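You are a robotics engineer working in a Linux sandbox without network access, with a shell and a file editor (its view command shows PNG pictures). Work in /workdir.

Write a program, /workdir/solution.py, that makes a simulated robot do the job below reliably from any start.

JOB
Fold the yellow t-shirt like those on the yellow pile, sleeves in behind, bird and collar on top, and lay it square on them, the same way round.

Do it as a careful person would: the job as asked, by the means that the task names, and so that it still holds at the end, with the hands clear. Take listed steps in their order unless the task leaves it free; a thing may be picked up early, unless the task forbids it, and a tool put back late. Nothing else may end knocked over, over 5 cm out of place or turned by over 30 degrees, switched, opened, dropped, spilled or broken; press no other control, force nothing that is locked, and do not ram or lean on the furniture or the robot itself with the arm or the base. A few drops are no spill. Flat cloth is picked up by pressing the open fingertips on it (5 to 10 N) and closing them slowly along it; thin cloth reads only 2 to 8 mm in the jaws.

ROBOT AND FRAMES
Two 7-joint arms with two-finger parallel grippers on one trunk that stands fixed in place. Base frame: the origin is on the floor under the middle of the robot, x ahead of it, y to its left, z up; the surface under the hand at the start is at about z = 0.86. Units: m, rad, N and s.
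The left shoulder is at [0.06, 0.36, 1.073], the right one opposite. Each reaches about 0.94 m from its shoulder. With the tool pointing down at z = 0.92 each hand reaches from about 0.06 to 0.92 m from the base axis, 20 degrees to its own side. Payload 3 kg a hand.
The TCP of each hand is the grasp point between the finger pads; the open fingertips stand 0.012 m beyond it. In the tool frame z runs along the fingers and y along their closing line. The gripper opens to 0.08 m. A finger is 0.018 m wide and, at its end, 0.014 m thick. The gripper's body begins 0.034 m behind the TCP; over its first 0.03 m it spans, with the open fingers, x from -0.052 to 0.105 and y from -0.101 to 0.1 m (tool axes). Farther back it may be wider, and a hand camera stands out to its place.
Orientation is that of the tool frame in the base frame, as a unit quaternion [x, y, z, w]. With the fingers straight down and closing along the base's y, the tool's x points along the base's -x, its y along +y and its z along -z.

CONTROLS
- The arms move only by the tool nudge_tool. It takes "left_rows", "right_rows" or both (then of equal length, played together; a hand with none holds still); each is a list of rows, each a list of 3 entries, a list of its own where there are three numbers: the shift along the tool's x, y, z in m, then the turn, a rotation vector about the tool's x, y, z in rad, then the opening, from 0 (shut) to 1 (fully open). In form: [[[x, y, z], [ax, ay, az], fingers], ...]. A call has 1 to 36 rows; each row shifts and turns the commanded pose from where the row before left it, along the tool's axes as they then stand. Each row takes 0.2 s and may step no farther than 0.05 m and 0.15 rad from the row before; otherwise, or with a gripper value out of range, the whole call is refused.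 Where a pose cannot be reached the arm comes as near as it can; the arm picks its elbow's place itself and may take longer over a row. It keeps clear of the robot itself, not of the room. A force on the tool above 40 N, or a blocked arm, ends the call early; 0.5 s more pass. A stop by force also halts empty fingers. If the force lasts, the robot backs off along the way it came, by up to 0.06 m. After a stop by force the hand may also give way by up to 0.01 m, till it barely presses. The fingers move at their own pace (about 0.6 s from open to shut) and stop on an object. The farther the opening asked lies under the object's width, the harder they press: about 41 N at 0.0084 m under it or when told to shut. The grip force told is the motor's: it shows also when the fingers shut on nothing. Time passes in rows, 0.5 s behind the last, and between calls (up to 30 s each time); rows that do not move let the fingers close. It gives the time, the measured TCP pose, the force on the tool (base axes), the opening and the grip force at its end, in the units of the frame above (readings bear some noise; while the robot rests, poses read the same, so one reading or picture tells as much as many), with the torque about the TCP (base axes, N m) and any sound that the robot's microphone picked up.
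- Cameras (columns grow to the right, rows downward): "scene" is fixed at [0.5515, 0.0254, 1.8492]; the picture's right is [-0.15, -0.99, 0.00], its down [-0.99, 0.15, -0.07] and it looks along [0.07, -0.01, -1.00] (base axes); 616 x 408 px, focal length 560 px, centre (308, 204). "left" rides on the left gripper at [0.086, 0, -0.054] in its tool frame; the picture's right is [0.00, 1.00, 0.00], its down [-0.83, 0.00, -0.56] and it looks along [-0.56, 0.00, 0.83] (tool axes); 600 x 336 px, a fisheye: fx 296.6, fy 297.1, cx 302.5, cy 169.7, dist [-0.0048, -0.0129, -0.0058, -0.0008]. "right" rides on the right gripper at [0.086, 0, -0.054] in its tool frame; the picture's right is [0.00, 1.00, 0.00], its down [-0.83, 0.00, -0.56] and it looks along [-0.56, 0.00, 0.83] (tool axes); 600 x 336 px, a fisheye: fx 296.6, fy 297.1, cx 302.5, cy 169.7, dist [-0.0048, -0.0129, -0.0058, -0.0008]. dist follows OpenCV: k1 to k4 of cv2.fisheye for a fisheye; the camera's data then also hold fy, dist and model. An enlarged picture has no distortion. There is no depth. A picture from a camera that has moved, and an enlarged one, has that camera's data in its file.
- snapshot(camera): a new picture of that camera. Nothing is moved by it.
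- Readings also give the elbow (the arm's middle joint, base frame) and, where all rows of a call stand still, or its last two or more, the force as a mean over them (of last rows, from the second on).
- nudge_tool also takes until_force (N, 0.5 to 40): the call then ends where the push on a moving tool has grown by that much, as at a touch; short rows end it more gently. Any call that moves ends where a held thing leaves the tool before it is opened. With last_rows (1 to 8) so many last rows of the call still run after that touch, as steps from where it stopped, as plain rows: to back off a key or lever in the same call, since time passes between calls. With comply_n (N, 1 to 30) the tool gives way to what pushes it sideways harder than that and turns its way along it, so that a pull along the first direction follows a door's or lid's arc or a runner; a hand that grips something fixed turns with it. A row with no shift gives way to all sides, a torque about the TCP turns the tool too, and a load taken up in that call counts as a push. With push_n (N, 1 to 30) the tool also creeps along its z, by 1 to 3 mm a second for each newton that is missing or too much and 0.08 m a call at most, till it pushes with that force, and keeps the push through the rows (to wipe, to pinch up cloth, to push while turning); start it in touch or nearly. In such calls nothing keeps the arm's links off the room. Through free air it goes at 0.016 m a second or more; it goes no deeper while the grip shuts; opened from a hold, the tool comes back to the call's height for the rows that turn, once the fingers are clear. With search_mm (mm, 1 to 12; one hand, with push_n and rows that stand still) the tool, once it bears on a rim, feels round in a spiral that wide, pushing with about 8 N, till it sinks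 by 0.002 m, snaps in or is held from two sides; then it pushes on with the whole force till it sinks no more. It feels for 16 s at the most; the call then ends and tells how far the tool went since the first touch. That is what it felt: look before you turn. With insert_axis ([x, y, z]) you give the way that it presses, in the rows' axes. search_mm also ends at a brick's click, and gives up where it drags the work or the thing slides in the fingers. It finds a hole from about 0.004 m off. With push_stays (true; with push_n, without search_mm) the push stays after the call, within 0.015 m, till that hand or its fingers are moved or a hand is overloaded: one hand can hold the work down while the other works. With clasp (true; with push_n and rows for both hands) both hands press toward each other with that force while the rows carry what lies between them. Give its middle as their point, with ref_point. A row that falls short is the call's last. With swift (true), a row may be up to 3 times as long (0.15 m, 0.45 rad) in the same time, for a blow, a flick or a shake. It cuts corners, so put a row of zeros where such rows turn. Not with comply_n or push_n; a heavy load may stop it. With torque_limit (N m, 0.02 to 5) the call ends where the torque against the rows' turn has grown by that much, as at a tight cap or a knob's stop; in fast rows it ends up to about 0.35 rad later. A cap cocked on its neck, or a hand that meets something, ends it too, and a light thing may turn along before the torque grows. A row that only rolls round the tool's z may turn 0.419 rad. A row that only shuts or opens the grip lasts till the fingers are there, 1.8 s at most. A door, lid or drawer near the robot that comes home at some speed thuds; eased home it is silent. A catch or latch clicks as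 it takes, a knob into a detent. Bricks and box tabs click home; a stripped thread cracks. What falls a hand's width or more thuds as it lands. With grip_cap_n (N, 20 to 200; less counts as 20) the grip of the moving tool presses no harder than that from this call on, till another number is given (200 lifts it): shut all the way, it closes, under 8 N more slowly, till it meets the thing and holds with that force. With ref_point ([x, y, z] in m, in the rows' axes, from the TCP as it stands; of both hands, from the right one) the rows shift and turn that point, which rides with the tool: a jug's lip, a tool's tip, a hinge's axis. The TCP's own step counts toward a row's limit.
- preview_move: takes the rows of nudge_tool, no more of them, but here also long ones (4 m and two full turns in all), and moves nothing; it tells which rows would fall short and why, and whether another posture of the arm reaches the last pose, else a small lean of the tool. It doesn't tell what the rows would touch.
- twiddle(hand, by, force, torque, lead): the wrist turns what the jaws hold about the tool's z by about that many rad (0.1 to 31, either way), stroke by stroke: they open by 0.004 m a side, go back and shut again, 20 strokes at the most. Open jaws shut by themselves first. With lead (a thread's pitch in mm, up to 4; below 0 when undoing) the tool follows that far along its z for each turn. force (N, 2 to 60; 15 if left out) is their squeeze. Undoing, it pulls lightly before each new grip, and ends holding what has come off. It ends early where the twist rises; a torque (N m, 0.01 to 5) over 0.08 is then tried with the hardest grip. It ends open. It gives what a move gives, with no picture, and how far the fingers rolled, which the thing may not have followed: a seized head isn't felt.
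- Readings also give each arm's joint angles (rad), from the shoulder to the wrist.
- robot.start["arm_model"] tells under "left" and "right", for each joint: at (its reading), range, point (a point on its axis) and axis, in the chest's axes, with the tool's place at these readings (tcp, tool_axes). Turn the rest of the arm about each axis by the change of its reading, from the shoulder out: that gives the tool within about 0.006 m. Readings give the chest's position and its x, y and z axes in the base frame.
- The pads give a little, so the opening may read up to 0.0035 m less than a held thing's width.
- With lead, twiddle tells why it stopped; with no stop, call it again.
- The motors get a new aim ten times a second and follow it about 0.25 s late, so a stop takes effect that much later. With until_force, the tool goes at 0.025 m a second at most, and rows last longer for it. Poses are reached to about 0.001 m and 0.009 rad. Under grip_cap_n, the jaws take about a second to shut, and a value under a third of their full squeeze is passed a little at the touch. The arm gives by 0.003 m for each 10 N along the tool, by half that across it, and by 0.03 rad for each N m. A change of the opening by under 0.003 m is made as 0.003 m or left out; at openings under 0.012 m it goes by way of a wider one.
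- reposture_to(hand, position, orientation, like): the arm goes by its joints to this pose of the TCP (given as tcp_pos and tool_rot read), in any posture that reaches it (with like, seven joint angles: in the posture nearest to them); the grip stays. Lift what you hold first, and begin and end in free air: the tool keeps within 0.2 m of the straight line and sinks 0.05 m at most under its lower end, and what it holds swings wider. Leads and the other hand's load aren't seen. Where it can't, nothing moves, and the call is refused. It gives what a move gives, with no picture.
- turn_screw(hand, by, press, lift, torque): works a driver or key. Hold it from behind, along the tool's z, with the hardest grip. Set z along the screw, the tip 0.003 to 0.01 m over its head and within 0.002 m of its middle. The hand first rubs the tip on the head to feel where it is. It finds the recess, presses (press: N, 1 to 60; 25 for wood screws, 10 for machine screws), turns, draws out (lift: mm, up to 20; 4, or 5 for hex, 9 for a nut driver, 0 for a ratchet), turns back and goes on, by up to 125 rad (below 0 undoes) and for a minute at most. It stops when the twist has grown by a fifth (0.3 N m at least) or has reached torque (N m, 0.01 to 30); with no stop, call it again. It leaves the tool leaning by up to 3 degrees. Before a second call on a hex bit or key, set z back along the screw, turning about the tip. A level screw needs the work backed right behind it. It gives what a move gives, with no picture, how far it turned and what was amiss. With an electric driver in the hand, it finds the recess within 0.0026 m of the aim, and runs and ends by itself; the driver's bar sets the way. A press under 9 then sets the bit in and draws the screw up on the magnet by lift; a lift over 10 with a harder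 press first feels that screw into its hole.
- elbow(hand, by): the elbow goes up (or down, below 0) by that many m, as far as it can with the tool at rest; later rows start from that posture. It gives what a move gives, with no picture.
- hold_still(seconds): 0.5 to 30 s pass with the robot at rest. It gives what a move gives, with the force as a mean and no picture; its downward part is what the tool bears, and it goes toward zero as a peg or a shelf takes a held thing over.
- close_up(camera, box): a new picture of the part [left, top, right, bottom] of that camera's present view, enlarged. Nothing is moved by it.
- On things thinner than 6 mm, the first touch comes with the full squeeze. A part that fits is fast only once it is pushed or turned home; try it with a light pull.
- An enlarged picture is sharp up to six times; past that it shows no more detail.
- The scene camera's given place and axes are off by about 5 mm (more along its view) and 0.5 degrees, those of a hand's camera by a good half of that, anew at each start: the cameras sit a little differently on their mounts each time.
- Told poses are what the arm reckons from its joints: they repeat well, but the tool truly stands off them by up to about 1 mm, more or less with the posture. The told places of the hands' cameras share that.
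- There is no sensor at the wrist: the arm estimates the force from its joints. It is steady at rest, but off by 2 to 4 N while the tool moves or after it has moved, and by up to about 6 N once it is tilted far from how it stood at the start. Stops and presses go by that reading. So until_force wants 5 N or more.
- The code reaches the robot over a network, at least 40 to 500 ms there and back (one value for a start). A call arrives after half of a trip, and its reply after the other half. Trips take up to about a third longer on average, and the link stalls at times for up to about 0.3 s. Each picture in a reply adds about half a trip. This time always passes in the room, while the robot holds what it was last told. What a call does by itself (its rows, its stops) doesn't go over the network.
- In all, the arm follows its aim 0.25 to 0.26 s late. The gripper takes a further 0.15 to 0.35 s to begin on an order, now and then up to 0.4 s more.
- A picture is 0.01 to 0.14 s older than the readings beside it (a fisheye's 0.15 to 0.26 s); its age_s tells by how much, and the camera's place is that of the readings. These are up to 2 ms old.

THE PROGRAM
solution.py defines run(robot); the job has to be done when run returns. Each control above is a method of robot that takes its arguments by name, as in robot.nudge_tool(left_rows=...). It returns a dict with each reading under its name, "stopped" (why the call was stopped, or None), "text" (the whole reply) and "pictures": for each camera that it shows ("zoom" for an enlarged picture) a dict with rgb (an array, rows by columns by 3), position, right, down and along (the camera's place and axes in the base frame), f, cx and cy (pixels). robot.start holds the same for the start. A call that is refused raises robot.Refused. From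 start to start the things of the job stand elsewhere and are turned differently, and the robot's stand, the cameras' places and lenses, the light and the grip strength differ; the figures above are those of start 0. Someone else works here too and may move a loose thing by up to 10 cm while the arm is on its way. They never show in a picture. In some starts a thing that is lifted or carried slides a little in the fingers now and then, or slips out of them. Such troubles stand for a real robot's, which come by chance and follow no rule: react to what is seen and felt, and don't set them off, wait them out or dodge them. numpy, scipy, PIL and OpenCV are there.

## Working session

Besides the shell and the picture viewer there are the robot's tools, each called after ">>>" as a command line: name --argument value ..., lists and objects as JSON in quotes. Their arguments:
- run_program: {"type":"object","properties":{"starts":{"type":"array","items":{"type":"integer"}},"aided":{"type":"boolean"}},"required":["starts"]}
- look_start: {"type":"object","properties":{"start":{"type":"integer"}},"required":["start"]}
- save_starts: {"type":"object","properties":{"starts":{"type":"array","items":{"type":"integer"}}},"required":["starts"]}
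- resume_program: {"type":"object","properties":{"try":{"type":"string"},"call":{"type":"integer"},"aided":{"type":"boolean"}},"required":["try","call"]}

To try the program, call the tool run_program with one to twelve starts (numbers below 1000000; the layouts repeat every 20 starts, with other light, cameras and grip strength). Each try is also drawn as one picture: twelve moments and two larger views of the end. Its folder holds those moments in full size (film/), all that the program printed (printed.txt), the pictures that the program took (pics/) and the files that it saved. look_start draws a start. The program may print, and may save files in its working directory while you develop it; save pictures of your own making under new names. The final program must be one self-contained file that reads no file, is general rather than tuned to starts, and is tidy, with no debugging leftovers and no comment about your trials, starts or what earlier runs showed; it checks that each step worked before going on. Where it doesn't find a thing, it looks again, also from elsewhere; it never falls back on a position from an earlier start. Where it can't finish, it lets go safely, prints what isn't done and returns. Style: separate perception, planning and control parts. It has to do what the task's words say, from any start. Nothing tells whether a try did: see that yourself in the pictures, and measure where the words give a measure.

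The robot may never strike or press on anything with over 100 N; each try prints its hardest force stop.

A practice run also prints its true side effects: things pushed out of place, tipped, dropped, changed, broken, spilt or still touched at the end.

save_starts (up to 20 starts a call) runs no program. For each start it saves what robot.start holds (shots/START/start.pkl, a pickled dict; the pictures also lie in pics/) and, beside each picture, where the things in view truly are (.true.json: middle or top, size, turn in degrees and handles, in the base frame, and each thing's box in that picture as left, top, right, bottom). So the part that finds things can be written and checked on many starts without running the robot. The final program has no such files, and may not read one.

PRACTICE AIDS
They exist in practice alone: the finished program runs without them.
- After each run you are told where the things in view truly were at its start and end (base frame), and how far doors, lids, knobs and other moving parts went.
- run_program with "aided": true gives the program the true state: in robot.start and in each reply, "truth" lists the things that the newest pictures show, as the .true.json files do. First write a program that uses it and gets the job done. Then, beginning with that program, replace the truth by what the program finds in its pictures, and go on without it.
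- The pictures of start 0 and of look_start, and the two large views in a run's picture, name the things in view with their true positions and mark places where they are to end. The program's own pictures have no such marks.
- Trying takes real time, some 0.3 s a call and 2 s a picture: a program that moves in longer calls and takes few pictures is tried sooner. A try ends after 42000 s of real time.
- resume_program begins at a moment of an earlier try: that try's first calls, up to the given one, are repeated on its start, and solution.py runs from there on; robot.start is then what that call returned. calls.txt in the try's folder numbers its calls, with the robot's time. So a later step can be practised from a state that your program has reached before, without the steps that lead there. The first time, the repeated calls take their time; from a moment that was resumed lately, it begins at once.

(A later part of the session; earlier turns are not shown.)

```bash
cd /workdir && ls dev; cat dev/final.py; for f in dev/wrap*.py dev/log*.py dev/devtail*.py; do [ -f $f ] && { echo == $f; cat $f; }; done
```

```text
build.sh
cachelooks.py
col.py
crop.py
e1.py
e2.py
e3.py
ends.py
endtab.py
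expo.py
fake.py
final.py
fittest.py
fittest2.py
gain.py
hang.py
hangtab.py
lib0.py
lib1.py
lookout.py
looks.pkl
looks.py
main.py
main_relay.py
main_try.py
main_v1.py
main_v2.py
main_v3.py
main_v4.py
main_v5.py
mkresume.py
mont.py
needpitch.py
px.py
replay.py
resume.py
seenin.py
seg122.py
seqtest.py
square.py
starts.py
state.py
strips.py
summ.py
t1.py
t2.py
t3.py
t4.py
t5.py
trace.py
twoviews.py
variants.py
wrap.py
wrap_v1.py
"""Measures and end sheet of clean-build runs, by replaying their pictures. usage: final.py BATCH"""
import sys,glob,json,pickle,io,contextlib; sys.path.insert(0,'/workdir/dev')
import numpy as np, cv2, main as M
from scipy.spatial.transform import Rotation
from strips import load, local_view
from multiprocessing import Pool
class R:
    class Refused(Exception): pass
    def __init__(s,d):
        s.start=pickle.load(open('/workdir/shots/0/start.pkl','rb')); s.st=dict(s.start,stopped=None,text='')
        s.pics={h:sorted(glob.glob(d+f'/pics/*_{h}.png'))[1:] for h in M.HANDS}
    def snapshot(s,camera):
        L=s.pics[camera]; f=L.pop(0) if len(L)>1 else L[0]
        return {**s.st,'pictures':{camera:load(f[:-4])}}
    def reposture_to(s,hand,position,orientation,like):
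        s.st[hand+'_tcp_pos']=position; s.st[hand+'_tool_rot']=orientation; return dict(s.st)
    def nudge_tool(s,push_n=0,**kw):
        for h in M.HANDS:
            p=np.array(s.st[h+'_tcp_pos']); r=Rotation.from_quat(s.st[h+'_tool_rot'])
            for a,b,c in kw.get(h+'_rows') or []: p=p+r.apply(a); r=r*Rotation.from_rotvec(b); s.st[h+'_gripper_width']=max(0.006,c*0.08)
            s.st[h+'_tcp_pos']=p.tolist(); s.st[h+'_tool_rot']=r.as_quat().tolist(); s.st[h+'_wrist_force']=[0,0,push_n]
        return dict(s.st)
def one(d):
    n=int(d.split('start')[1])%20; f=M.Folder(R(d)); txt=[d[9:]]
    try:
        f.survey(); old=f.look; last=[]
        f.look=lambda: last.append(old()) or last[-1]
        with contextlib.redirect_stdout(io.StringIO()): f.fold_and_stack()
        txt.append('pile %.0fx%.0f looks %d strip %s'%(1000*f.pile.length,1000*f.pile.width,len(last),[round(1000*(last[-1].edge(1,s)+last[-1].edge(-1,s))) for s in (0.02,0.17,0.31)]))
    except Exception as e: txt.append(repr(e))
    T=json.load(open(f'shots/{n}/pics/000_left.true.json'))['things']+json.load(open(f'shots/{n}/pics/000_scene.true.json'))['things']
    pl=max([x for x in T if x['name'].startswith('folded')],key=lambda x:x['centre'][2]); fr=M.Frame(np.array(pl['centre'][:2]),np.radians(pl['yaw']+90))
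    P=[M.corrected(load(p[:-4]),f.mounts['left']) for p in sorted(glob.glob(d+'/pics/*_left.png'))[-3:]]
    pk=[min(M.TopView(p,0.925).patches(),key=lambda e:M.distance(e.centre,fr.origin)) for p in P]
    own=M.Slab.measure(pk[2].outline,fr.angle); st=fr.local(pk[2].outline); o=own.frame.local(pk[2].outline)
    over=np.r_[st[:,0].max()-0.089,-st[:,0].min()-0.089,fr.local(pk[1].outline)[:,1].max()-0.0815,-fr.local(pk[0].outline)[:,1].min()-0.0815]
    txt.append('| size %.0fx%.0f turn %.0f° over pile (collar,fold,left,right) %s beyond own %.0f bird %s'%(1000*np.ptp(o[:,0]),1000*np.ptp(o[:,1]),np.degrees(M.wrap(own.frame.angle-fr.angle)),np.int32(np.round(1000*over)),1000*(np.abs(o)-[own.length/2,own.width/2]).max(),pk[2].bird and np.int32(np.round(1000*fr.local(pk[2].bird.centre)))))
    import square; txt.append('\n      len wid fill side 2-98 widths turn '+' '.join('%d'%round(x) for x in square.shape(min(M.TopView(P[2],0.922).patches(),key=lambda e:M.distance(e.centre,fr.origin)).outline,fr)))
    im=local_view(P[2],0.925,fr,0.12,0.12,0.0009)[...,::-1].copy(); c=im.shape[0]/2
    for a,b,col in ((0.089,0.0815,(255,255,255)),(0.114,0.1065,(0,0,255))): cv2.rectangle(im,(int(c-b/0.0009),int(c-a/0.0009)),(int(c+b/0.0009),int(c+a/0.0009)),col,1)
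    cv2.putText(im,d.split('_')[1],(2,12),0,0.45,(255,255,0),1)
    half=im.shape[1]//2; rims=np.hstack([local_view(P[1],0.925,fr,0.12,0.12,0.0009)[:,:half],local_view(P[0],0.925,fr,0.12,0.12,0.0009)[:,half:]])[...,::-1]
    return ' '.join(txt),np.vstack([im,rims])
if __name__=='__main__':
    out=Pool(2).map(one,sorted(glob.glob(f'runs/{sys.argv[1]}_start*'),key=lambda d:int(d.split('start')[1])))
    print('\n'.join(o[0] for o in out)); ims=[o[1] for o in out]; cols=min(6,len(ims))
    while len(ims)%cols: ims.append(np.zeros_like(ims[0]))
    cv2.imwrite('/tmp/m.png',np.vstack([np.hstack(ims[i:i+cols]) for i in range(0,len(ims),cols)]))
== dev/wrap.py


# ======== development wrapper
import time as _time, traceback as _tb, re as _re
_log = None
_count = {}
DRY = False
PEEK = True
BLIND = True
BLIND_ON = False
def note(*things):
    with np.printoptions(precision=4, suppress=True, legacy='1.25'):
        print('##', _re.sub(r'(\d\.\d{4})\d+', r'\1', ' '.join(str(t) for t in things)), file=_log, flush=True)
class _Proxy:
    def __init__(s, r): s._r = r; s.start = r.start; s.Refused = r.Refused; s.t0 = _time.time(); s.n = 0
    def __getattr__(s, name):
        f = getattr(s._r, name)
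        def g(**kw):
            try: l = f(**kw)
            except s.Refused as e:
                note('REFUSED', name, kw.get('hand'), kw.get('position'), e); raise
            s.n += 1
            extra = {k: (len(v) if k.endswith('rows') else v) for k, v in kw.items() if k not in ('position', 'orientation', 'like') and (k != 'right_rows' or 'left_rows' not in kw)}
            line = '%d %s %s real=%.0f' % (s.n, name, extra, _time.time() - s.t0)
            move = name not in ('snapshot', 'close_up')
            if 'left_tcp_pos' in l and move:
                line += ' t=%.1f ' % l['t'] + ' '.join('%s %s Fz%.1f w%.4f' % (h[0], np.round(l[h + '_tcp_pos'], 4).tolist(), l[h + '_wrist_force'][2], l[h + '_gripper_width']) for h in HANDS)
            print(line, file=_log)
            for ln in l['text'].split('\n'):
                if not ln.startswith(('t:', 'left_', 'right_', 'chest', 'left joints allow', 'right joints allow', 'pictures')) and move: print('    NOTE', ln[:300], file=_log)
            if 'left_joint angles' in l and move: print('    Q', l['left_joint angles'], l['right_joint angles'], file=_log)
            if l.get('truth') and not move:
                for t in l['truth']:
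                    if t['name'] == 'yellow t-shirt': print('    TRUTH', {k: t[k] for k in ('corners', 'own_corners', 'neck', 'top_z', 'centre')}, file=_log)
            _log.flush()
            return l
        return g
def _save(p, name):
    _count[name] = _count.get(name, 0) + 1
    cv2.imwrite('p%d_%s.jpg' % (_count[name], name), np.ascontiguousarray(p['rgb'][..., ::-1]), [1, 92])
def _after(owner, name, hook):
    space = owner if isinstance(owner, dict) else None
    old = space[name] if space else getattr(owner, name)
    def new(*a, **k):
        r = old(*a, **k); hook(r, *a); return r
    if space: space[name] = new
    else: setattr(owner, name, new)
def _shot(self, hand, name): _save(self.robot.snapshot(camera=hand)['pictures'][hand], name)
def _sides(self):
    a, c = self.arms, self.pile.frame.origin
    try:
        for hand, sg, dy in (('left', 1, 0.17), ('right', -1, -0.19)):
            pose = (np.array([c[0], c[1] + dy, 1.05]), tilted(tool_down(-sg * np.pi / 2), sg * np.pi / 2, 0.45))
            a.travel(hand, pose); a.shift({hand: np.array([0, 0, -0.08])}); _shot(self, hand, 'side_' + hand); a.shift({hand: [0, 0.04 * sg, 0.1]})
        self.stand_back()
    except Trouble as e: note('sides', e)
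PAT = None
def _pat(f):
    a, pile = f.arms, f.pile
    R = tool_down(pile.frame.angle); a.opening = 0.03
    P = lambda s, z: (np.append(pile.frame.world([s, 0]), pile.top + z + TIP), R)
    a.travel('left', P(PAT[0], 0.15))
    for s in PAT:
        a.straight({'left': P(s, 0.05)}, 0.03); a.straight({'left': P(s, 0.028)}, 0.02)
        a.nudge(left_rows=[[[0, 0, 0], [0, 0, 0], a.opening / JAW]] * 10, push_n=12)
        a.straight({'left': P(s, 0.05)}, 0.02)
    a.straight({'left': P(s, 0.15)}, 0.03)
def _hooks():
    G = globals()
    _after(G, 'calibrate', lambda r, s, h: note('calib', len(s), *r))
    _after(Folder, 'measure_pile', lambda r, f, *a: note('pile', f.pile.frame, f.pile.length, f.pile.width, f.pile.top, f.pile.bird_centre, f.pile.bird_area))
    _after(Folder, 'survey', lambda r, f: note('pattern', f.pattern.outline[:, 0].max(), f.pattern.sleeve_reach, f.pattern.bird_centre, f.pattern.bird_area))
    _after(Folder, 'look', lambda r, f: note('look', r.frame, [[round(1000 * r.edge(sd, s)) for s in (0.02, 0.1, 0.18, 0.25, 0.31)] for sd in (1, -1)]))
    if BLIND:
        gp = Folder.glimpse_pile; calls = []
        def glimpse(f):
            calls.append(1); r = gp(f); return r if len(calls) > 1 else []
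        Folder.glimpse_pile = lambda f: glimpse(f) if BLIND_ON else gp(f)
    _after(TopView, 'mismatch', lambda r, *a: note('mismatch', r))
    _after(Pile, 'placed_by', lambda r, p, v: note('placed_by', r and (p.frame.local(r.frame.origin), wrap(r.frame.angle - p.frame.angle), p.shift_to(r))))
    _after(Folder, 'pinch', lambda r, f, *a: note('pinched', '%.1f/%.1f' % tuple(1000 * f.arms.reading[h + '_gripper_width'] for h in HANDS)))
    _after(G, 'waist_pinch', lambda r, sh, *a: note('strip', Slab.measure(sh.outline, sh.frame.angle), r))
    _after(G, 'faults', lambda r, pk, rims, pile: note('end', r, Slab.measure(pk.outline, pile.frame.angle), pile.frame.local(pk.outline).min(0), pile.frame.local(pk.outline).max(0), pk.bird and pile.frame.local(pk.bird.centre), 'rims', np.array([pile.frame.local(rims[0])[:, 1].min(), pile.frame.local(rims[1])[:, 1].max()])))
    if PEEK and not DRY:
        old = Folder.inspect
        def inspect(self):
            try: old(self)
            finally:
                _sides(self)
                if PAT:
                    _pat(self)
                    try: old(self)
                    finally: _sides(self)
        Folder.inspect = inspect
def _dry(robot):
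    """Plays the whole job 3 cm above the cloth."""
    f = Folder(robot); f.survey(); shirt = f.look(); f.table += 0.03; f.pile.top += 0.02
    Arms.press = lambda s, f: None; Arms.least_width = lambda s: 0.005; Arms.gather = lambda s, f: s.set_jaws(0)
    mm = TopView.mismatch; TopView.mismatch = lambda s, o: 0.0
    Pile.placed_by = lambda s, v: None
    def step(name, fn):
        try: fn(); note('dry ok', name)
        except Trouble as e:
            print(name, e); note('dry FAIL', name, e); f.let_go()
        f.stand_back()
    shirt = replace(shirt, frame=Frame(shirt.frame.origin + DRY, shirt.frame.angle))
    side = leading_side(shirt)
    end = turning_fold(shirt, f.pile, f.table, SIDE_OPENING).drape[-1]
    step('op1', lambda: f.fold_side(shirt, [1, -1]))
    fr = Frame(end.at(-0.012).centre + [0, DRY[1] / 2], end.angle + (0 if side == 1 else np.pi)).moved(-END_INSET - end.span / 2, -side * half_width(f.pile))
    o = f.pattern.outline.copy(); o[:, 1] = o[:, 1].clip(-0.07, 0.07)
    shirt = Shirt(f.pattern, fr, fr.world(o))
    step('op2', lambda: f.fold_side(shirt, [-side]))
    step('op1b', lambda: f.fold_side(shirt, [side]))
    step('op3', lambda: f.stack(shirt))
_real_run = run
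def run(robot):
    global _log
    _log = open('log.txt', 'w')
    globals().update(_VARIANTS.get('all', {}))
    def pick(r, f):
        n = min(_PILES, key=lambda n: distance(_PILES[n][:2], f.pile.frame.origin) + 0.15 * abs(_PILES[n][2] - f.pile.frame.angle))
        globals().update(_VARIANTS.get(n, {})); note('variant', n, _VARIANTS.get(n), '[')
    _after(Folder, 'survey', pick)
    _hooks()
    try: (_dry if DRY else _real_run)(_Proxy(robot))
    except Exception:
        _tb.print_exc(file=_log); print(_tb.format_exc()[-300:])
    _log.close()
== dev/wrap_v1.py


# ======== development wrapper
import time as _time, traceback as _tb
_log = None
def note(*things):
    with np.printoptions(precision=3, suppress=True, legacy='1.25'):
        import re
        print('##', re.sub(r'(\d\.\d{3})\d+', r'\1', ' '.join(str(t) for t in things)), file=_log, flush=True)
class _Proxy:
    def __init__(s, r): s._r = r; s.start = r.start; s.Refused = r.Refused; s.t0 = _time.time(); s.n = 0
    def __getattr__(s, name):
        f = getattr(s._r, name)
        def g(**kw):
            l = f(**kw); s.n += 1
            extra = {k: (len(v) if k.endswith('rows') else v) for k, v in kw.items() if k != 'right_rows' or 'left_rows' not in kw}
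            line = '%d %s %s real=%.0f' % (s.n, name, extra, _time.time() - s.t0)
            if 'left_tcp_pos' in l and name not in ('snapshot', 'close_up'):
                line += ' t=%.1f ' % l['t'] + ' '.join('%s %s Fz%.1f w%.4f' % (h[0], np.round(l[h + '_tcp_pos'], 4).tolist(), l[h + '_wrist_force'][2], l[h + '_gripper_width']) for h in HANDS)
            print(line, file=_log)
            for ln in l['text'].split('\n'):
                if not ln.startswith(('t:', 'left_', 'right_', 'chest', 'left joints allow', 'right joints allow', 'pictures')) and name not in ('snapshot', 'close_up'): print('    NOTE', ln[:300], file=_log)
            if 'left_joint angles' in l and name not in ('snapshot', 'close_up'): print('    Q', l['left_joint angles'], l['right_joint angles'], file=_log)
            if l.get('truth'):
                for t in l['truth']:
                    if t['name'] == 'yellow t-shirt' and name == 'snapshot': print('    TRUTH', {k: t[k] for k in ('corners', 'own_corners', 'neck', 'top_z', 'centre')}, file=_log)
            _log.flush()
            return l
        return g
def _peek(self, label):
    note('peek', label)
    _count['peek' + label] = _count.get('peek' + label, 0) + 1
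    if _count['peek' + label] < 3: return
    for h in HANDS:
        _save(self.arms.picture(h), '%s_%s' % (label, h))
_count = {}
def _save(p, name):
    _count[name] = _count.get(name, 0) + 1
    cv2.imwrite('p%d_%s.jpg' % (_count[name], name), np.ascontiguousarray(p['rgb'][..., ::-1]), [1, 92])
def _inspect(self, pile):
    a = self.arms
    c = pile.frame.origin
    try:
        a.move({'left': look_pose([c[0], c[1] + 0.02, 1.2], 0.2)})
        a.move({'left': (np.array([c[0], c[1] + 0.2, 1.08]), tool_down(-np.pi / 2))})
        a.move({'left': (np.array([c[0], c[1] + 0.17, 0.97]), tilted(tool_down(-np.pi / 2), np.pi / 2, 0.45))})
        _save(a.picture('left'), 'side_left')
        a.move({'left': (np.array([c[0], c[1] + 0.2, 1.08]), tool_down(-np.pi / 2))})
        a.move({'right': (np.array([c[0], c[1] - 0.19, 0.97]), tilted(tool_down(np.pi / 2), -np.pi / 2, 0.45))})
        _save(a.picture('right'), 'side_right')
        a.move({'right': look_pose([0.47, -0.18, 1.35], 0.16), 'left': look_pose([0.35, 0.45, 1.3], 0.1)})
    except Trouble as e: note('inspect', e)
Folder.inspect = _inspect
SCAN = False
def _scan(self, hold):
    if not SCAN or hold.span > 0.2: return
    a = self.arms; last = hold
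    for pitch, lean, span in ((0.45, 0.2, 0), (0, 0.2, 0), (-0.3, 0.2, 0), (0, 0.2, 0), (0, 0.45, 0), (0, 0.3, -0.03), (0, 0.2, 0.004), (0, 0.2, 0)):
        nxt = replace(hold, pitch=pitch, lean=lean, span=hold.span + span)
        a.follow([last, nxt], 0.02); last = nxt
        r = a.robot.snapshot(camera='left'); _save(r['pictures']['left'], 'scan')
        t = [t for t in r['truth'] if t['name'] == 'yellow t-shirt'][0]
        f = Frame(hold.centre, hold.angle + np.pi / 2)
        note('scan', pitch, lean, span, np.round(1000 * f.local(np.array(t['own_corners'] + [t['neck']] + t['corners'])[:, :2])).astype(int).tolist())
    a.follow([last, hold], 0.02)
Folder.scan = _scan
if hasattr(Folder, 'peek'): Folder.peek = _peek
_real_run = run
def run(robot):
    global _log
    _log = open('log.txt', 'w')
    _n = min(_STARTS, key=lambda n: np.linalg.norm(np.array(_STARTS[n]) - np.r_[robot.start['left_tcp_pos'], robot.start['right_tcp_pos']]))
    globals().update(_VARIANTS.get(_n, {})); note('variant', _n, _VARIANTS.get(_n))
    try: _real_run(_Proxy(robot))
    except Exception:
        _tb.print_exc(file=_log); print(_tb.format_exc()[-300:])
    _log.close()
```

```bash
cd /workdir && python - <<'E'
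import cv2, numpy as np, glob
rows=[]
for n in (182,186,191):
    d=f'runs/026_start{n}'
    L=sorted(glob.glob(d+'/pics/*_left.png'))
    a=cv2.imread(L[-2]); b=cv2.imread(d+'/p1_side_left.jpg')[::-1,::-1]; c=cv2.imread(d+'/p1_side_right.jpg')[::-1,::-1]
    a=cv2.resize(a[0:260,170:430],(520,520),interpolation=cv2.INTER_CUBIC)[60:460]
    f=lambda im: cv2.resize(im[10:210,165:440],(550,400),interpolation=cv2.INTER_CUBIC)
    rows.append(np.hstack([a,f(b),f(c)]))
im=np.vstack(rows).astype(np.float32)
cv2.imwrite('/tmp/m.png',np.clip(im*1.3,0,255).astype(np.uint8))
E
```

```text
(no output)
```

View /tmp/m.png

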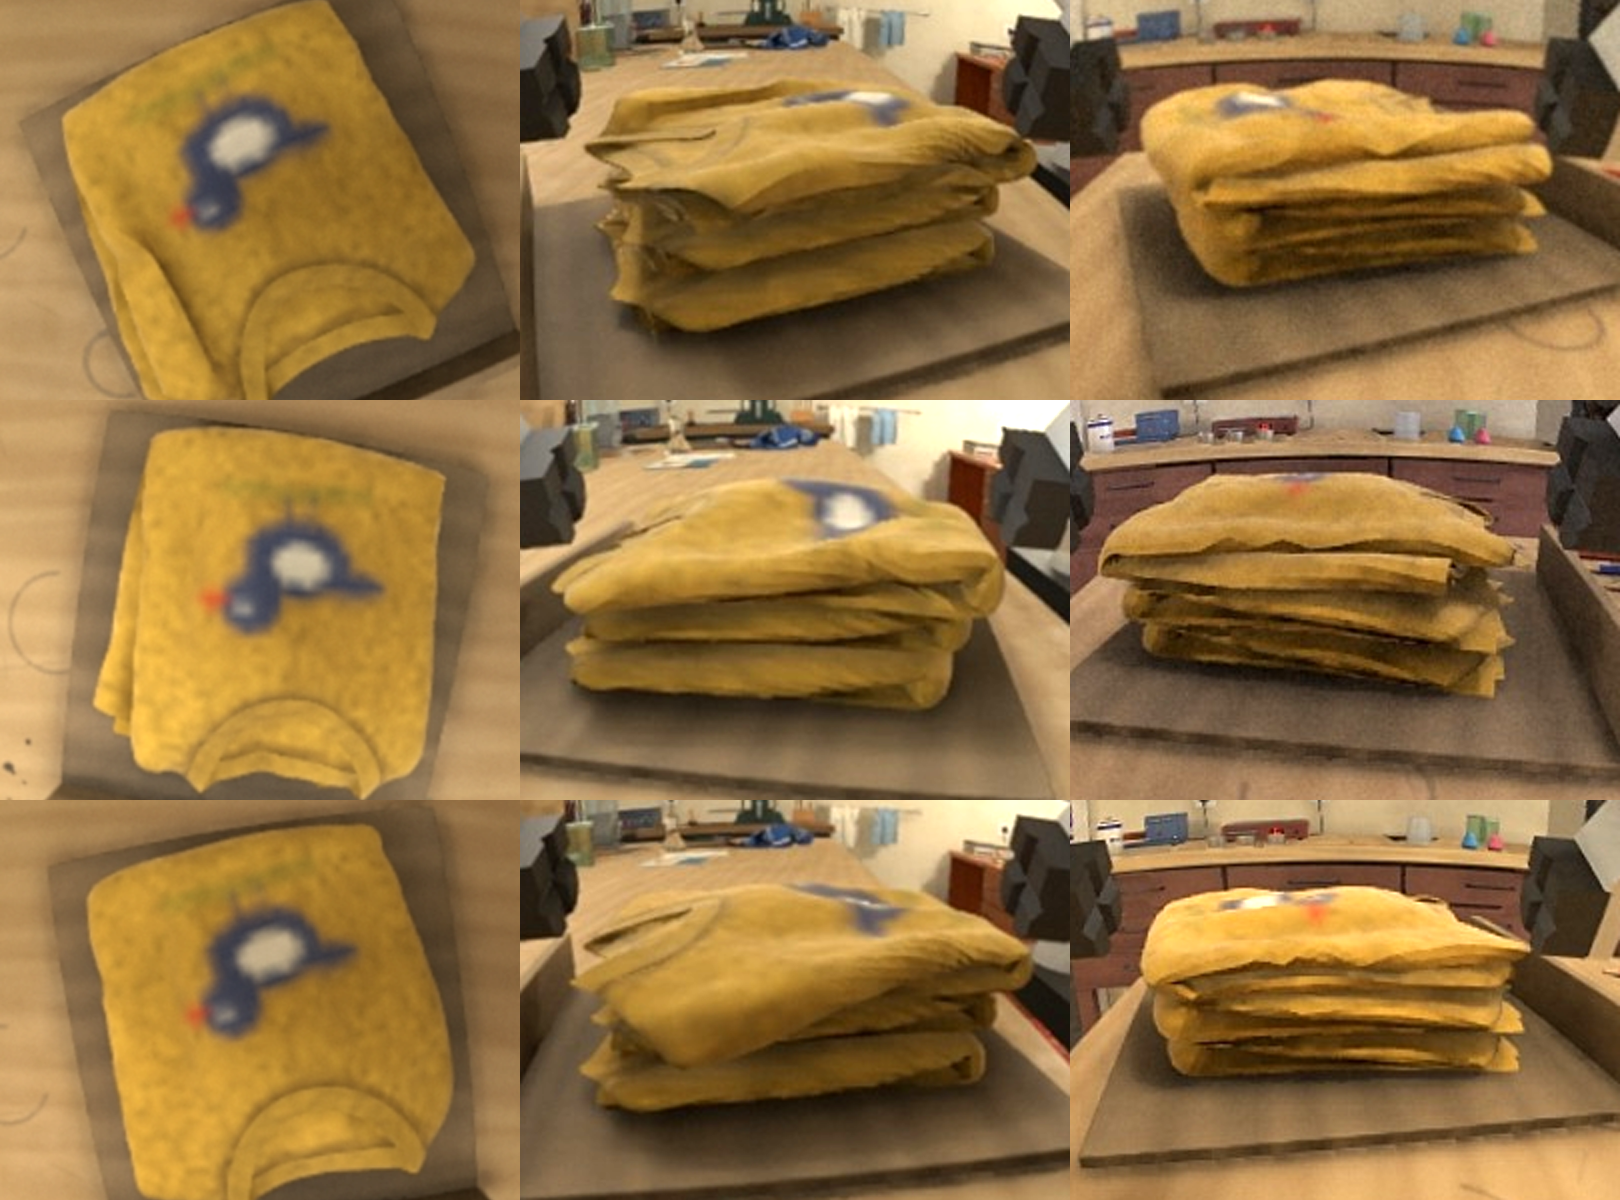

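```bash
cd /workdir && cat dev/strips.py; cat dev/trace.py; cat dev/hangtab.py | head -50; cat runs/026_start182/printed.txt | head -30; grep -n "##" runs/026_start182/log.txt | cut -c1-220
```

```text
import sys,glob,re; sys.path.insert(0,'dev')
import numpy as np, cv2, json
from PIL import Image
import main as M
def load(p):
    d=json.load(open(p+'.json')); d['rgb']=np.array(Image.open(p+'.png').convert('RGB'))
    for k in ('position','right','down','along'): d[k]=np.array(d[k])
    return d
def local_view(pic,z,frame,S,T,res=0.001):
    s,t=np.meshgrid(np.arange(S,-S,-res),np.arange(T,-T,-res),indexing='ij')
    xy=frame.world(np.stack([s,t],-1))
    u,v=M.project(pic,np.dstack([xy,np.full(s.shape,z)]))
    return cv2.remap(pic['rgb'],u.astype('f'),v.astype('f'),cv2.INTER_CUBIC)
if __name__=='__main__':
    ims=[]
    for d in sorted(glob.glob(f'runs/{sys.argv[1]}_start*'),key=lambda d:int(d.split('start')[1])):
        L=open(d+'/log.txt').read()
        m=re.search(r'## strip Slab\(frame=Frame\(origin=array\(\[(.*?),(.*?)\]\), angle=(.*?)\)',L)
        if not m: continue
        fr=M.Frame(np.array([float(m[1]),float(m[2])]),float(m[3]))
        n=len(re.findall(r"snapshot \{'camera': 'right'\}",L[:m.start()]))
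        f=sorted(glob.glob(d+'/pics/*_right.png'))[n][:-4]
        im=local_view(load(f),0.868,fr,0.2,0.1,0.001)[...,::-1].copy(); cv2.putText(im,d.split('_')[1],(2,12),0,0.4,(255,255,0),1); ims.append(im)
    cv2.imwrite('/tmp/m.png',np.hstack(ims))

import json as _json
def _keep(p, name):
    _save(p, name)
    _json.dump({k: np.asarray(v).tolist() for k, v in p.items() if k != 'rgb' and v is not None}, open('p%d_%s.json' % (_count[name], name), 'w'))
def _scene(f, name):
    cam = f.robot.start['pictures']['scene']
    ray = np.append(f.pile.frame.origin, f.pile.top) - cam['position']; x, y, z = (ray @ np.asarray(cam[a]) for a in CAMERA_AXES)
    u, v = cam['cx'] + cam['f'] * x / z, cam['cy'] + cam['f'] * y / z
    try:
        l = f.robot.close_up(camera='scene', box=[int(max(0, u - 120)), int(max(0, v - 80)), int(u + 120), int(min(408, v + 80))])
        _keep(l['pictures']['zoom'], name)
    except Exception as e: note('close_up', repr(e))
def _truth(f, name, hands=('left',)):
    for h in hands:
        l = f.robot.snapshot(camera=h)
        try: _keep(l['pictures'][h], name + '_' + h)
        except Exception as e: note('keep', repr(e))
    t = [t for t in l.get('truth') or [] if t['name'] == 'yellow t-shirt']
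    if not t: return 0.0
    t = t[0]; fr = f.pile.frame
    c = fr.local(np.array(t['corners'])[:, :2]); c = c[np.argsort(-c[:, 0])]; top = np.sort(c[:2, 1])[::-1]; low = np.sort(c[2:, 1])[::-1]
    nk = fr.local(t['neck'][:2]); hem = fr.local(np.array(t['own_corners'])[:2, :2]); hem = hem[np.argsort(-hem[:, 1])]
    mm = lambda a: ' '.join('%4d' % round(1000 * x) for x in np.ravel(a))
    note('trace', name.ljust(8), 'neck', mm(nk), 'front', mm(top), 'back', mm(low), 'hem t', mm(hem[:, 1]), 's', mm(hem[:, 0]), 'top_z', mm([t['top_z'] - f.pile.top]))
    return (top.mean() + nk[1]) / 2
def _trace_hooks():
    state = dict(stacking=False, lays=0)
    stack, drape, release, glimpse, pat = Folder.stack, Folder.drape, Folder.release, Folder.glimpse_pile, Folder.pat_flat
    def stack_(f, shirt):
        state['stacking'] = True
        try: stack(f, shirt)
        finally: state['stacking'] = False
    def glimpse_(f):
        r = glimpse(f); _truth(f, 'lookout'); _scene(f, 'bare'); return r
    def drape_(f, holds):
        if state['stacking']: _truth(f, 'over')
        drape(f, holds)
    def skew_(f):
        state['lays'] += 1
        _scene(f, 'laid'); r = _truth(f, 'laid', HANDS)
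        note('skew', r)
        return (r if abs(r) > SKEW_OK else np.copysign(SKEW_OK, r) if FORCE else 0.0) if state['lays'] == 1 else 0.0
    def release_(f, end, opening):
        release(f, end, opening)
        if state['stacking']: _scene(f, 'free'); _truth(f, 'free')
    def pat_(f):
        pat(f); _scene(f, 'patted'); _truth(f, 'patted')
    Folder.stack, Folder.drape, Folder.release, Folder.glimpse_pile, Folder.pat_flat, Folder.skew = stack_, drape_, release_, glimpse_, pat_, skew_
FORCE = True
_trace_hooks()
import sys,glob,re,ast,json; sys.path.insert(0,'dev')
import numpy as np, main as M
from scipy.spatial.transform import Rotation
for run in sys.argv[1:]:
  for d in sorted(glob.glob(f'runs/{run}_start*'),key=lambda d:int(d.split('start')[1])):
    L=open(d+'/log.txt').read()
    if '## end' not in L or 'TRUTH' not in L: continue
    n=int(d.split('start')[1])%20
    T=json.load(open(glob.glob(f'shots/{n}/pics/*left.true.json')[0]))['things']+json.load(open(glob.glob(f'shots/{n}/pics/*scene.true.json')[0]))['things']
    pl=max([x for x in T if x['name'].startswith('folded')],key=lambda x:x['centre'][2])
    fr=M.Frame(np.array(pl['centre'][:2]),np.radians(pl['yaw']+90))
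    i=L.rfind('## pinched')
    tr=lambda s:[ast.literal_eval(l.strip()[6:]) for l in s.split('\n') if 'TRUTH' in l]
    before=tr(L[:i])[-1]; after=tr(L[i:]); hang=after[1] if after[1]['top_z']>1.0 else after[0]; end=after[-1]
    tl=[]
    for h in ('left','right'):
        f=sorted(glob.glob(d+f'/pics/*_{h}.png'))[L[:i].count("snapshot {'camera': '%s'}"%h)+1]
        J=json.load(open(f[:-4]+'.json')); 
        z=-0.56*np.array(J['down'])+0.83*np.array(J['along']); zl=fr.axes@z[:2]
        tl+= [np.arctan2(abs(zl[1]),-z[2]),np.arcsin(zl[0])]
    oc=np.array(before['own_corners']); c=np.array(before['corners'])
    gap=np.linalg.norm(oc[0,:2]-oc[1,:2])
    H=np.array(hang['own_corners']); hl=fr.local(H[:,:2]); hc=fr.local(np.array(hang['corners'])[:,:2])
    E=np.array(end['own_corners']); el=fr.local(E[:,:2]); ec=fr.local(np.array(end['corners'])[:,:2])
    mm=lambda a:' '.join('%4d'%round(1000*x) for x in np.ravel(a))
    print(d[5:].replace('_start',' ').ljust(7),'A' if n in (0,2,3,4,5,7,9,10,15,16,19) else 'T','lean/pitch L %.2f %5.2f R %.2f %5.2f'%tuple(tl),'gap',mm([gap]),'| hang t',mm(hl[:2,1]),'s',mm(hl[:2,0]-hc[:,0].min()),'box',mm([hc[:,1].max(),hc[:,1].min()]),'| end t',mm(el[:2,1]),'s',mm(el[:2,0]),'z',mm(E[:2,2]-0.9),'box',mm([ec[:,1].max(),ec[:,1].min()]))
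Done: the shirt lies folded on the pile.
21:## calib 5 [ 0.0015 -0.0011  0.0022 -0.0021  0.0074  0.0009  0.0038] [0.5525 0.2919 0.9035] 0.4290
31:## pile Frame(origin=array([0.5855, 0.3004]), angle=0.4188) 0.1722 0.1594 0.9035 [-0.0341  0.0061] 0.0021
50:## calib 5 [-0.0003  0.0015 -0.0017  0.0001  0.0018 -0.0017 -0.003 ] [ 0.6914 -0.1801  0.8645] 0.1392
54:## variant 2 None [
55:## pattern 0.3508 0.2132 [0.2294 0.0006] 0.0022
63:## placed_by (array([ 0.0005, -0.0009]), 0.0049, 0.0015)
67:## look Frame(origin=array([ 0.4609, -0.1777]), angle=-0.0150) [[133, 133, 134, 212, 138], [133, 134, 134, 212, 140]]
75:## mismatch 0.0
77:## mismatch 0.0
94:## pinched 3.2/3.2
114:## placed_by (array([ 0.0004, -0.0009]), 0.0045, 0.0014)
118:## look Frame(origin=array([0.5361, 0.0025]), angle=-0.8530) [[77, 75, 74, 71, 72], [132, 133, 134, 212, 140]]
126:## mismatch 0.0
128:## mismatch 0.0
145:## pinched 3.2/3.0
165:## placed_by (array([ 0.0001, -0.0005]), -0.0052, 0.0010)
169:## look Frame(origin=array([ 0.5305, -0.0056]), angle=-0.8608) [[79, 73, 71, 70, 71], [76, 79, 75, 73, 71]]
170:## strip Slab(frame=Frame(origin=array([ 0.6399, -0.136 ]), angle=-0.8537), length=0.3440, width=0.1467) (Hold(centre=array([ 0.6374, -0.1329]), angle=-2.4245, span=0.1171, z=0.868, lean=0.13, pitch=0.0), 0.1680)
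178:## mismatch 0.0
180:## mismatch 0.0
197:## pinched 5.5/6.8
203:## placed_by (array([ 0.0007, -0.0019]), -0.0092, 0.0030)
205:## placed_by (array([ 0.0022, -0.002 ]), -0.0189, 0.0051)
259:## end [] Slab(frame=Frame(origin=array([0.5814, 0.2994]), angle=0.4125), length=0.1738, width=0.1606) [-0.0933 -0.087 ] [0.0856 0.0894] [-0.0341  0.0029] rims [-0.0895  0.0908]
```

```bash
cd /workdir && python - <<'E'
import cv2, numpy as np, glob
d='runs/026_start182/pics/'
ims=[cv2.imread(d+n+'.png') for n in ('111_right','116_left','117_right','130_left','131_right','080_right')]
im=np.vstack([np.hstack(ims[:2]),np.hstack(ims[2:4]),np.hstack(ims[4:])]).astype(np.float32)
cv2.imwrite('/tmp/m.png',cv2.resize(np.clip(im*1.3,0,255).astype(np.uint8),None,fx=1.3,fy=1.3))
E
```

```text
(no output)
```

View /tmp/m.png

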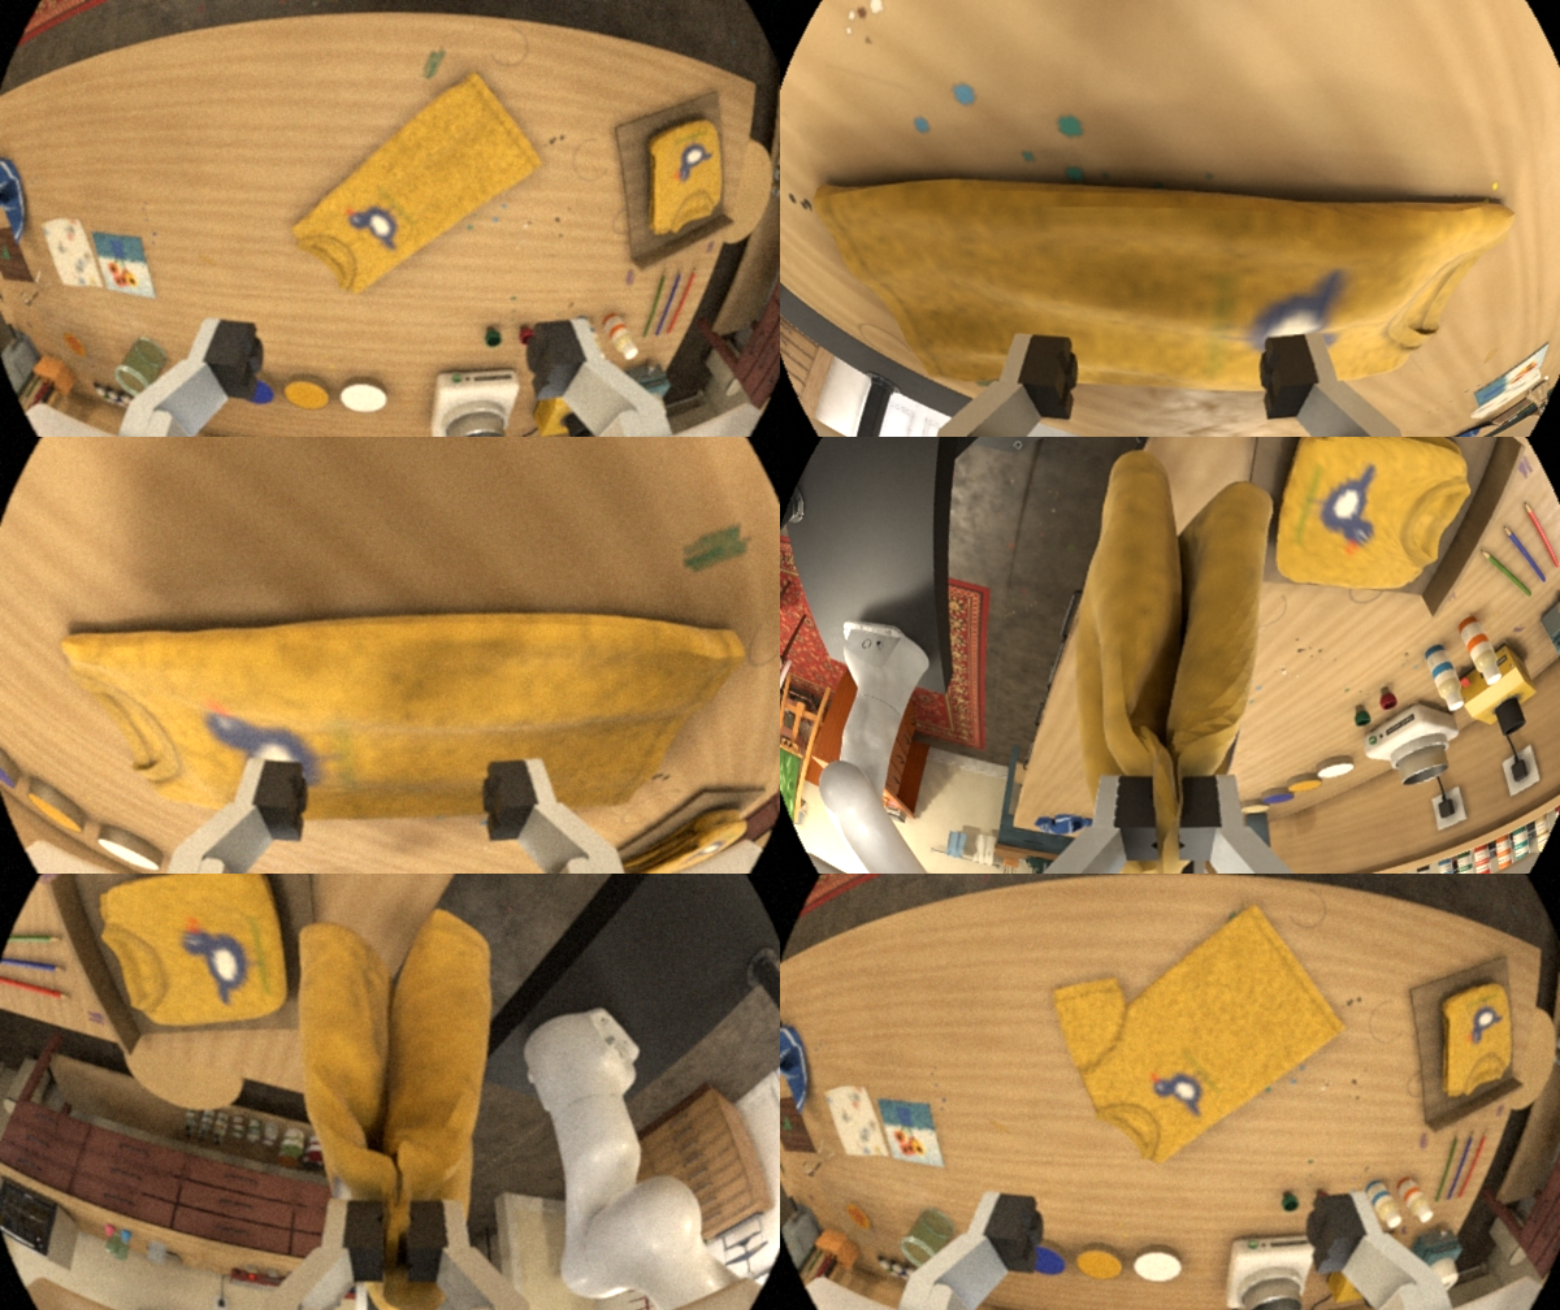

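```bash
cd /workdir && grep -h "## trace" runs/025_start*/log.txt | awk '{k=$3; n[k]++; print}' | grep -E "over|patted|lookout" | head -80; for d in runs/025_start*; do echo -n "$d "; done; echo; ls runs | cut -c1-3 | uniq -c | tr '\n' ' '; grep -l TRUTH runs/*/log.txt | cut -c6-8 | uniq -c | tr '\n' ' '
```

```text
## trace lookout  neck -165    2 front   49  -58 back   52  -58 hem t   28  -30 s -200 -174 top_z  243
## trace over     neck  138    3 front   55  -63 back   57  -69 hem t   31  -26 s  109  120 top_z  194
## trace over     neck  133   10 front   66  -59 back   70  -60 hem t   38  -23 s  107  123 top_z  195
## trace patted   neck   85   -1 front   72  -75 back   66  -65 hem t   43  -43 s   75   70 top_z   35
## trace lookout  neck -130    7 front   54  -64 back   66  -49 hem t   31  -37 s -193 -180 top_z  242
## trace over     neck  165   14 front   63  -54 back   81  -62 hem t   45  -38 s  123  129 top_z  197
## trace over     neck  145    1 front   67  -78 back   69  -67 hem t   33  -53 s  123  136 top_z  196
## trace patted   neck   71   14 front   79  -86 back   73  -68 hem t   47  -58 s   71   76 top_z   35
## trace lookout  neck -139    2 front   58  -64 back   62  -49 hem t   30  -42 s -191 -196 top_z  244
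## trace over     neck  149    6 front   59  -65 back   73  -61 hem t   34  -48 s  107  112 top_z  200
## trace over     neck  132   -1 front   73  -81 back   64  -69 hem t   24  -58 s  104  114 top_z  200
## trace patted   neck   77    2 front   86  -85 back   61  -67 hem t   25  -68 s   78   69 top_z   38
## trace lookout  neck -135   23 front   62  -49 back   63  -56 hem t   33  -34 s -192 -186 top_z  244
## trace over     neck  162   21 front   58  -55 back   70  -61 hem t   39  -43 s  116  121 top_z  203
## trace over     neck  154    7 front   61  -80 back   65  -79 hem t   29  -53 s  116  120 top_z  201
## trace patted   neck   85   10 front   84  -81 back   73  -63 hem t   37  -56 s   73   67 top_z   41
## trace lookout  neck -166    1 front   66  -55 back   24  -57 hem t   29  -33 s -198 -192 top_z  240
## trace over     neck  132   10 front   60  -52 back   67  -73 hem t   36  -39 s  112   99 top_z  193
## trace over     neck  129   -5 front   76  -70 back   54  -86 hem t   18  -54 s  103   95 top_z  194
## trace patted   neck   87    5 front   96  -70 back   73  -67 hem t   29  -54 s   70   67 top_z   36
## trace lookout  neck -161    3 front   53  -65 back   67  -63 hem t   41  -36 s -188 -187 top_z  240
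## trace over     neck  123   12 front   54  -68 back   73  -70 hem t   41  -43 s  118  105 top_z  199
## trace over     neck  126    4 front   56  -76 back   70  -79 hem t   35  -50 s  119  104 top_z  198
## trace patted   neck   80    1 front   86  -84 back   72  -67 hem t   42  -46 s   67   64 top_z   33
## trace lookout  neck -161   10 front   58  -58 back   73  -49 hem t   41  -32 s -188 -165 top_z  246
## trace over     neck  146   12 front   65  -61 back   72  -65 hem t   44  -34 s  120  146 top_z  203
## trace over     neck  139    1 front   63  -71 back   67  -71 hem t   32  -48 s  115  136 top_z  204
## trace patted   neck   75    4 front   86  -77 back   74  -73 hem t   37  -63 s   74   71 top_z   36
## trace lookout  neck -176   12 front   55  -61 back   60  -61 hem t   32  -34 s -213 -188 top_z  245
## trace over     neck  128   14 front   53  -66 back   70  -62 hem t   31  -36 s   97  110 top_z  204
## trace over     neck  121    2 front   61  -80 back   39  -74 hem t   12  -42 s   98  103 top_z  202
## trace patted   neck   77    6 front   82  -87 back   76  -66 hem t   19  -34 s   66   64 top_z   29
## trace lookout  neck -137    7 front   66  -49 back   19  -52 hem t   16  -39 s -188 -192 top_z  245
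## trace over     neck  148   10 front   62  -63 back   63  -63 hem t   22  -46 s  109  102 top_z  198
## trace over     neck  150    1 front   65  -87 back   53  -77 hem t    5  -57 s  123  116 top_z  198
## trace patted   neck   79    6 front   88  -82 back   69  -67 hem t   21  -63 s   80   80 top_z   37
## trace lookout  neck -129   -5 front   56  -65 back   52  -29 hem t   28  -20 s -184 -193 top_z  246
## trace over     neck  171    1 front   64  -54 back   53  -64 hem t   28  -27 s  129  112 top_z  202
## trace over     neck  141   -6 front   75  -75 back   45  -49 hem t   20  -32 s  104  111 top_z  201
## trace patted   neck   77    3 front   85  -81 back   68  -63 hem t   29  -32 s   83   73 top_z   35
## trace lookout  neck -161    6 front   65  -57 back   38  -54 hem t   24  -18 s -193 -196 top_z  243
## trace over     neck  140    0 front   58  -64 back   66  -59 hem t   19  -22 s  112   95 top_z  198
## trace over     neck  122   -3 front   62  -71 back   57  -69 hem t   17  -37 s  109   97 top_z  198
## trace patted   neck   82    3 front   88  -69 back   74  -69 hem t   22  -45 s   62   56 top_z   35
## trace lookout  neck -172   10 front   49  -45 back   84   -6 hem t   48  -17 s -184 -195 top_z  247
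## trace over     neck  140   11 front   53  -49 back   84  -62 hem t   44  -19 s  130  115 top_z  200
## trace over     neck  133    1 front   69  -54 back   75  -71 hem t   35  -30 s  118  119 top_z  199
## trace patted   neck   74   -2 front   83  -75 back   75  -69 hem t   42  -34 s   69   68 top_z   38
runs/025_start161 runs/025_start162 runs/025_start165 runs/025_start167 runs/025_start168 runs/025_start172 runs/025_start173 runs/025_start174 runs/025_start175 runs/025_start176 runs/025_start177 runs/025_start178 
      1 002       1 003       4 004       5 005       6 006      12 007      10 008       8 009      10 010      12 011      12 012      12 013      12 014      12 015      12 016      12 022      12 023       1 024      12 025      12 026       6 006      12 007      10 008       8 009      10 010      12 011      12 012      12 013      12 014      12 015       1 024      12 025 
```

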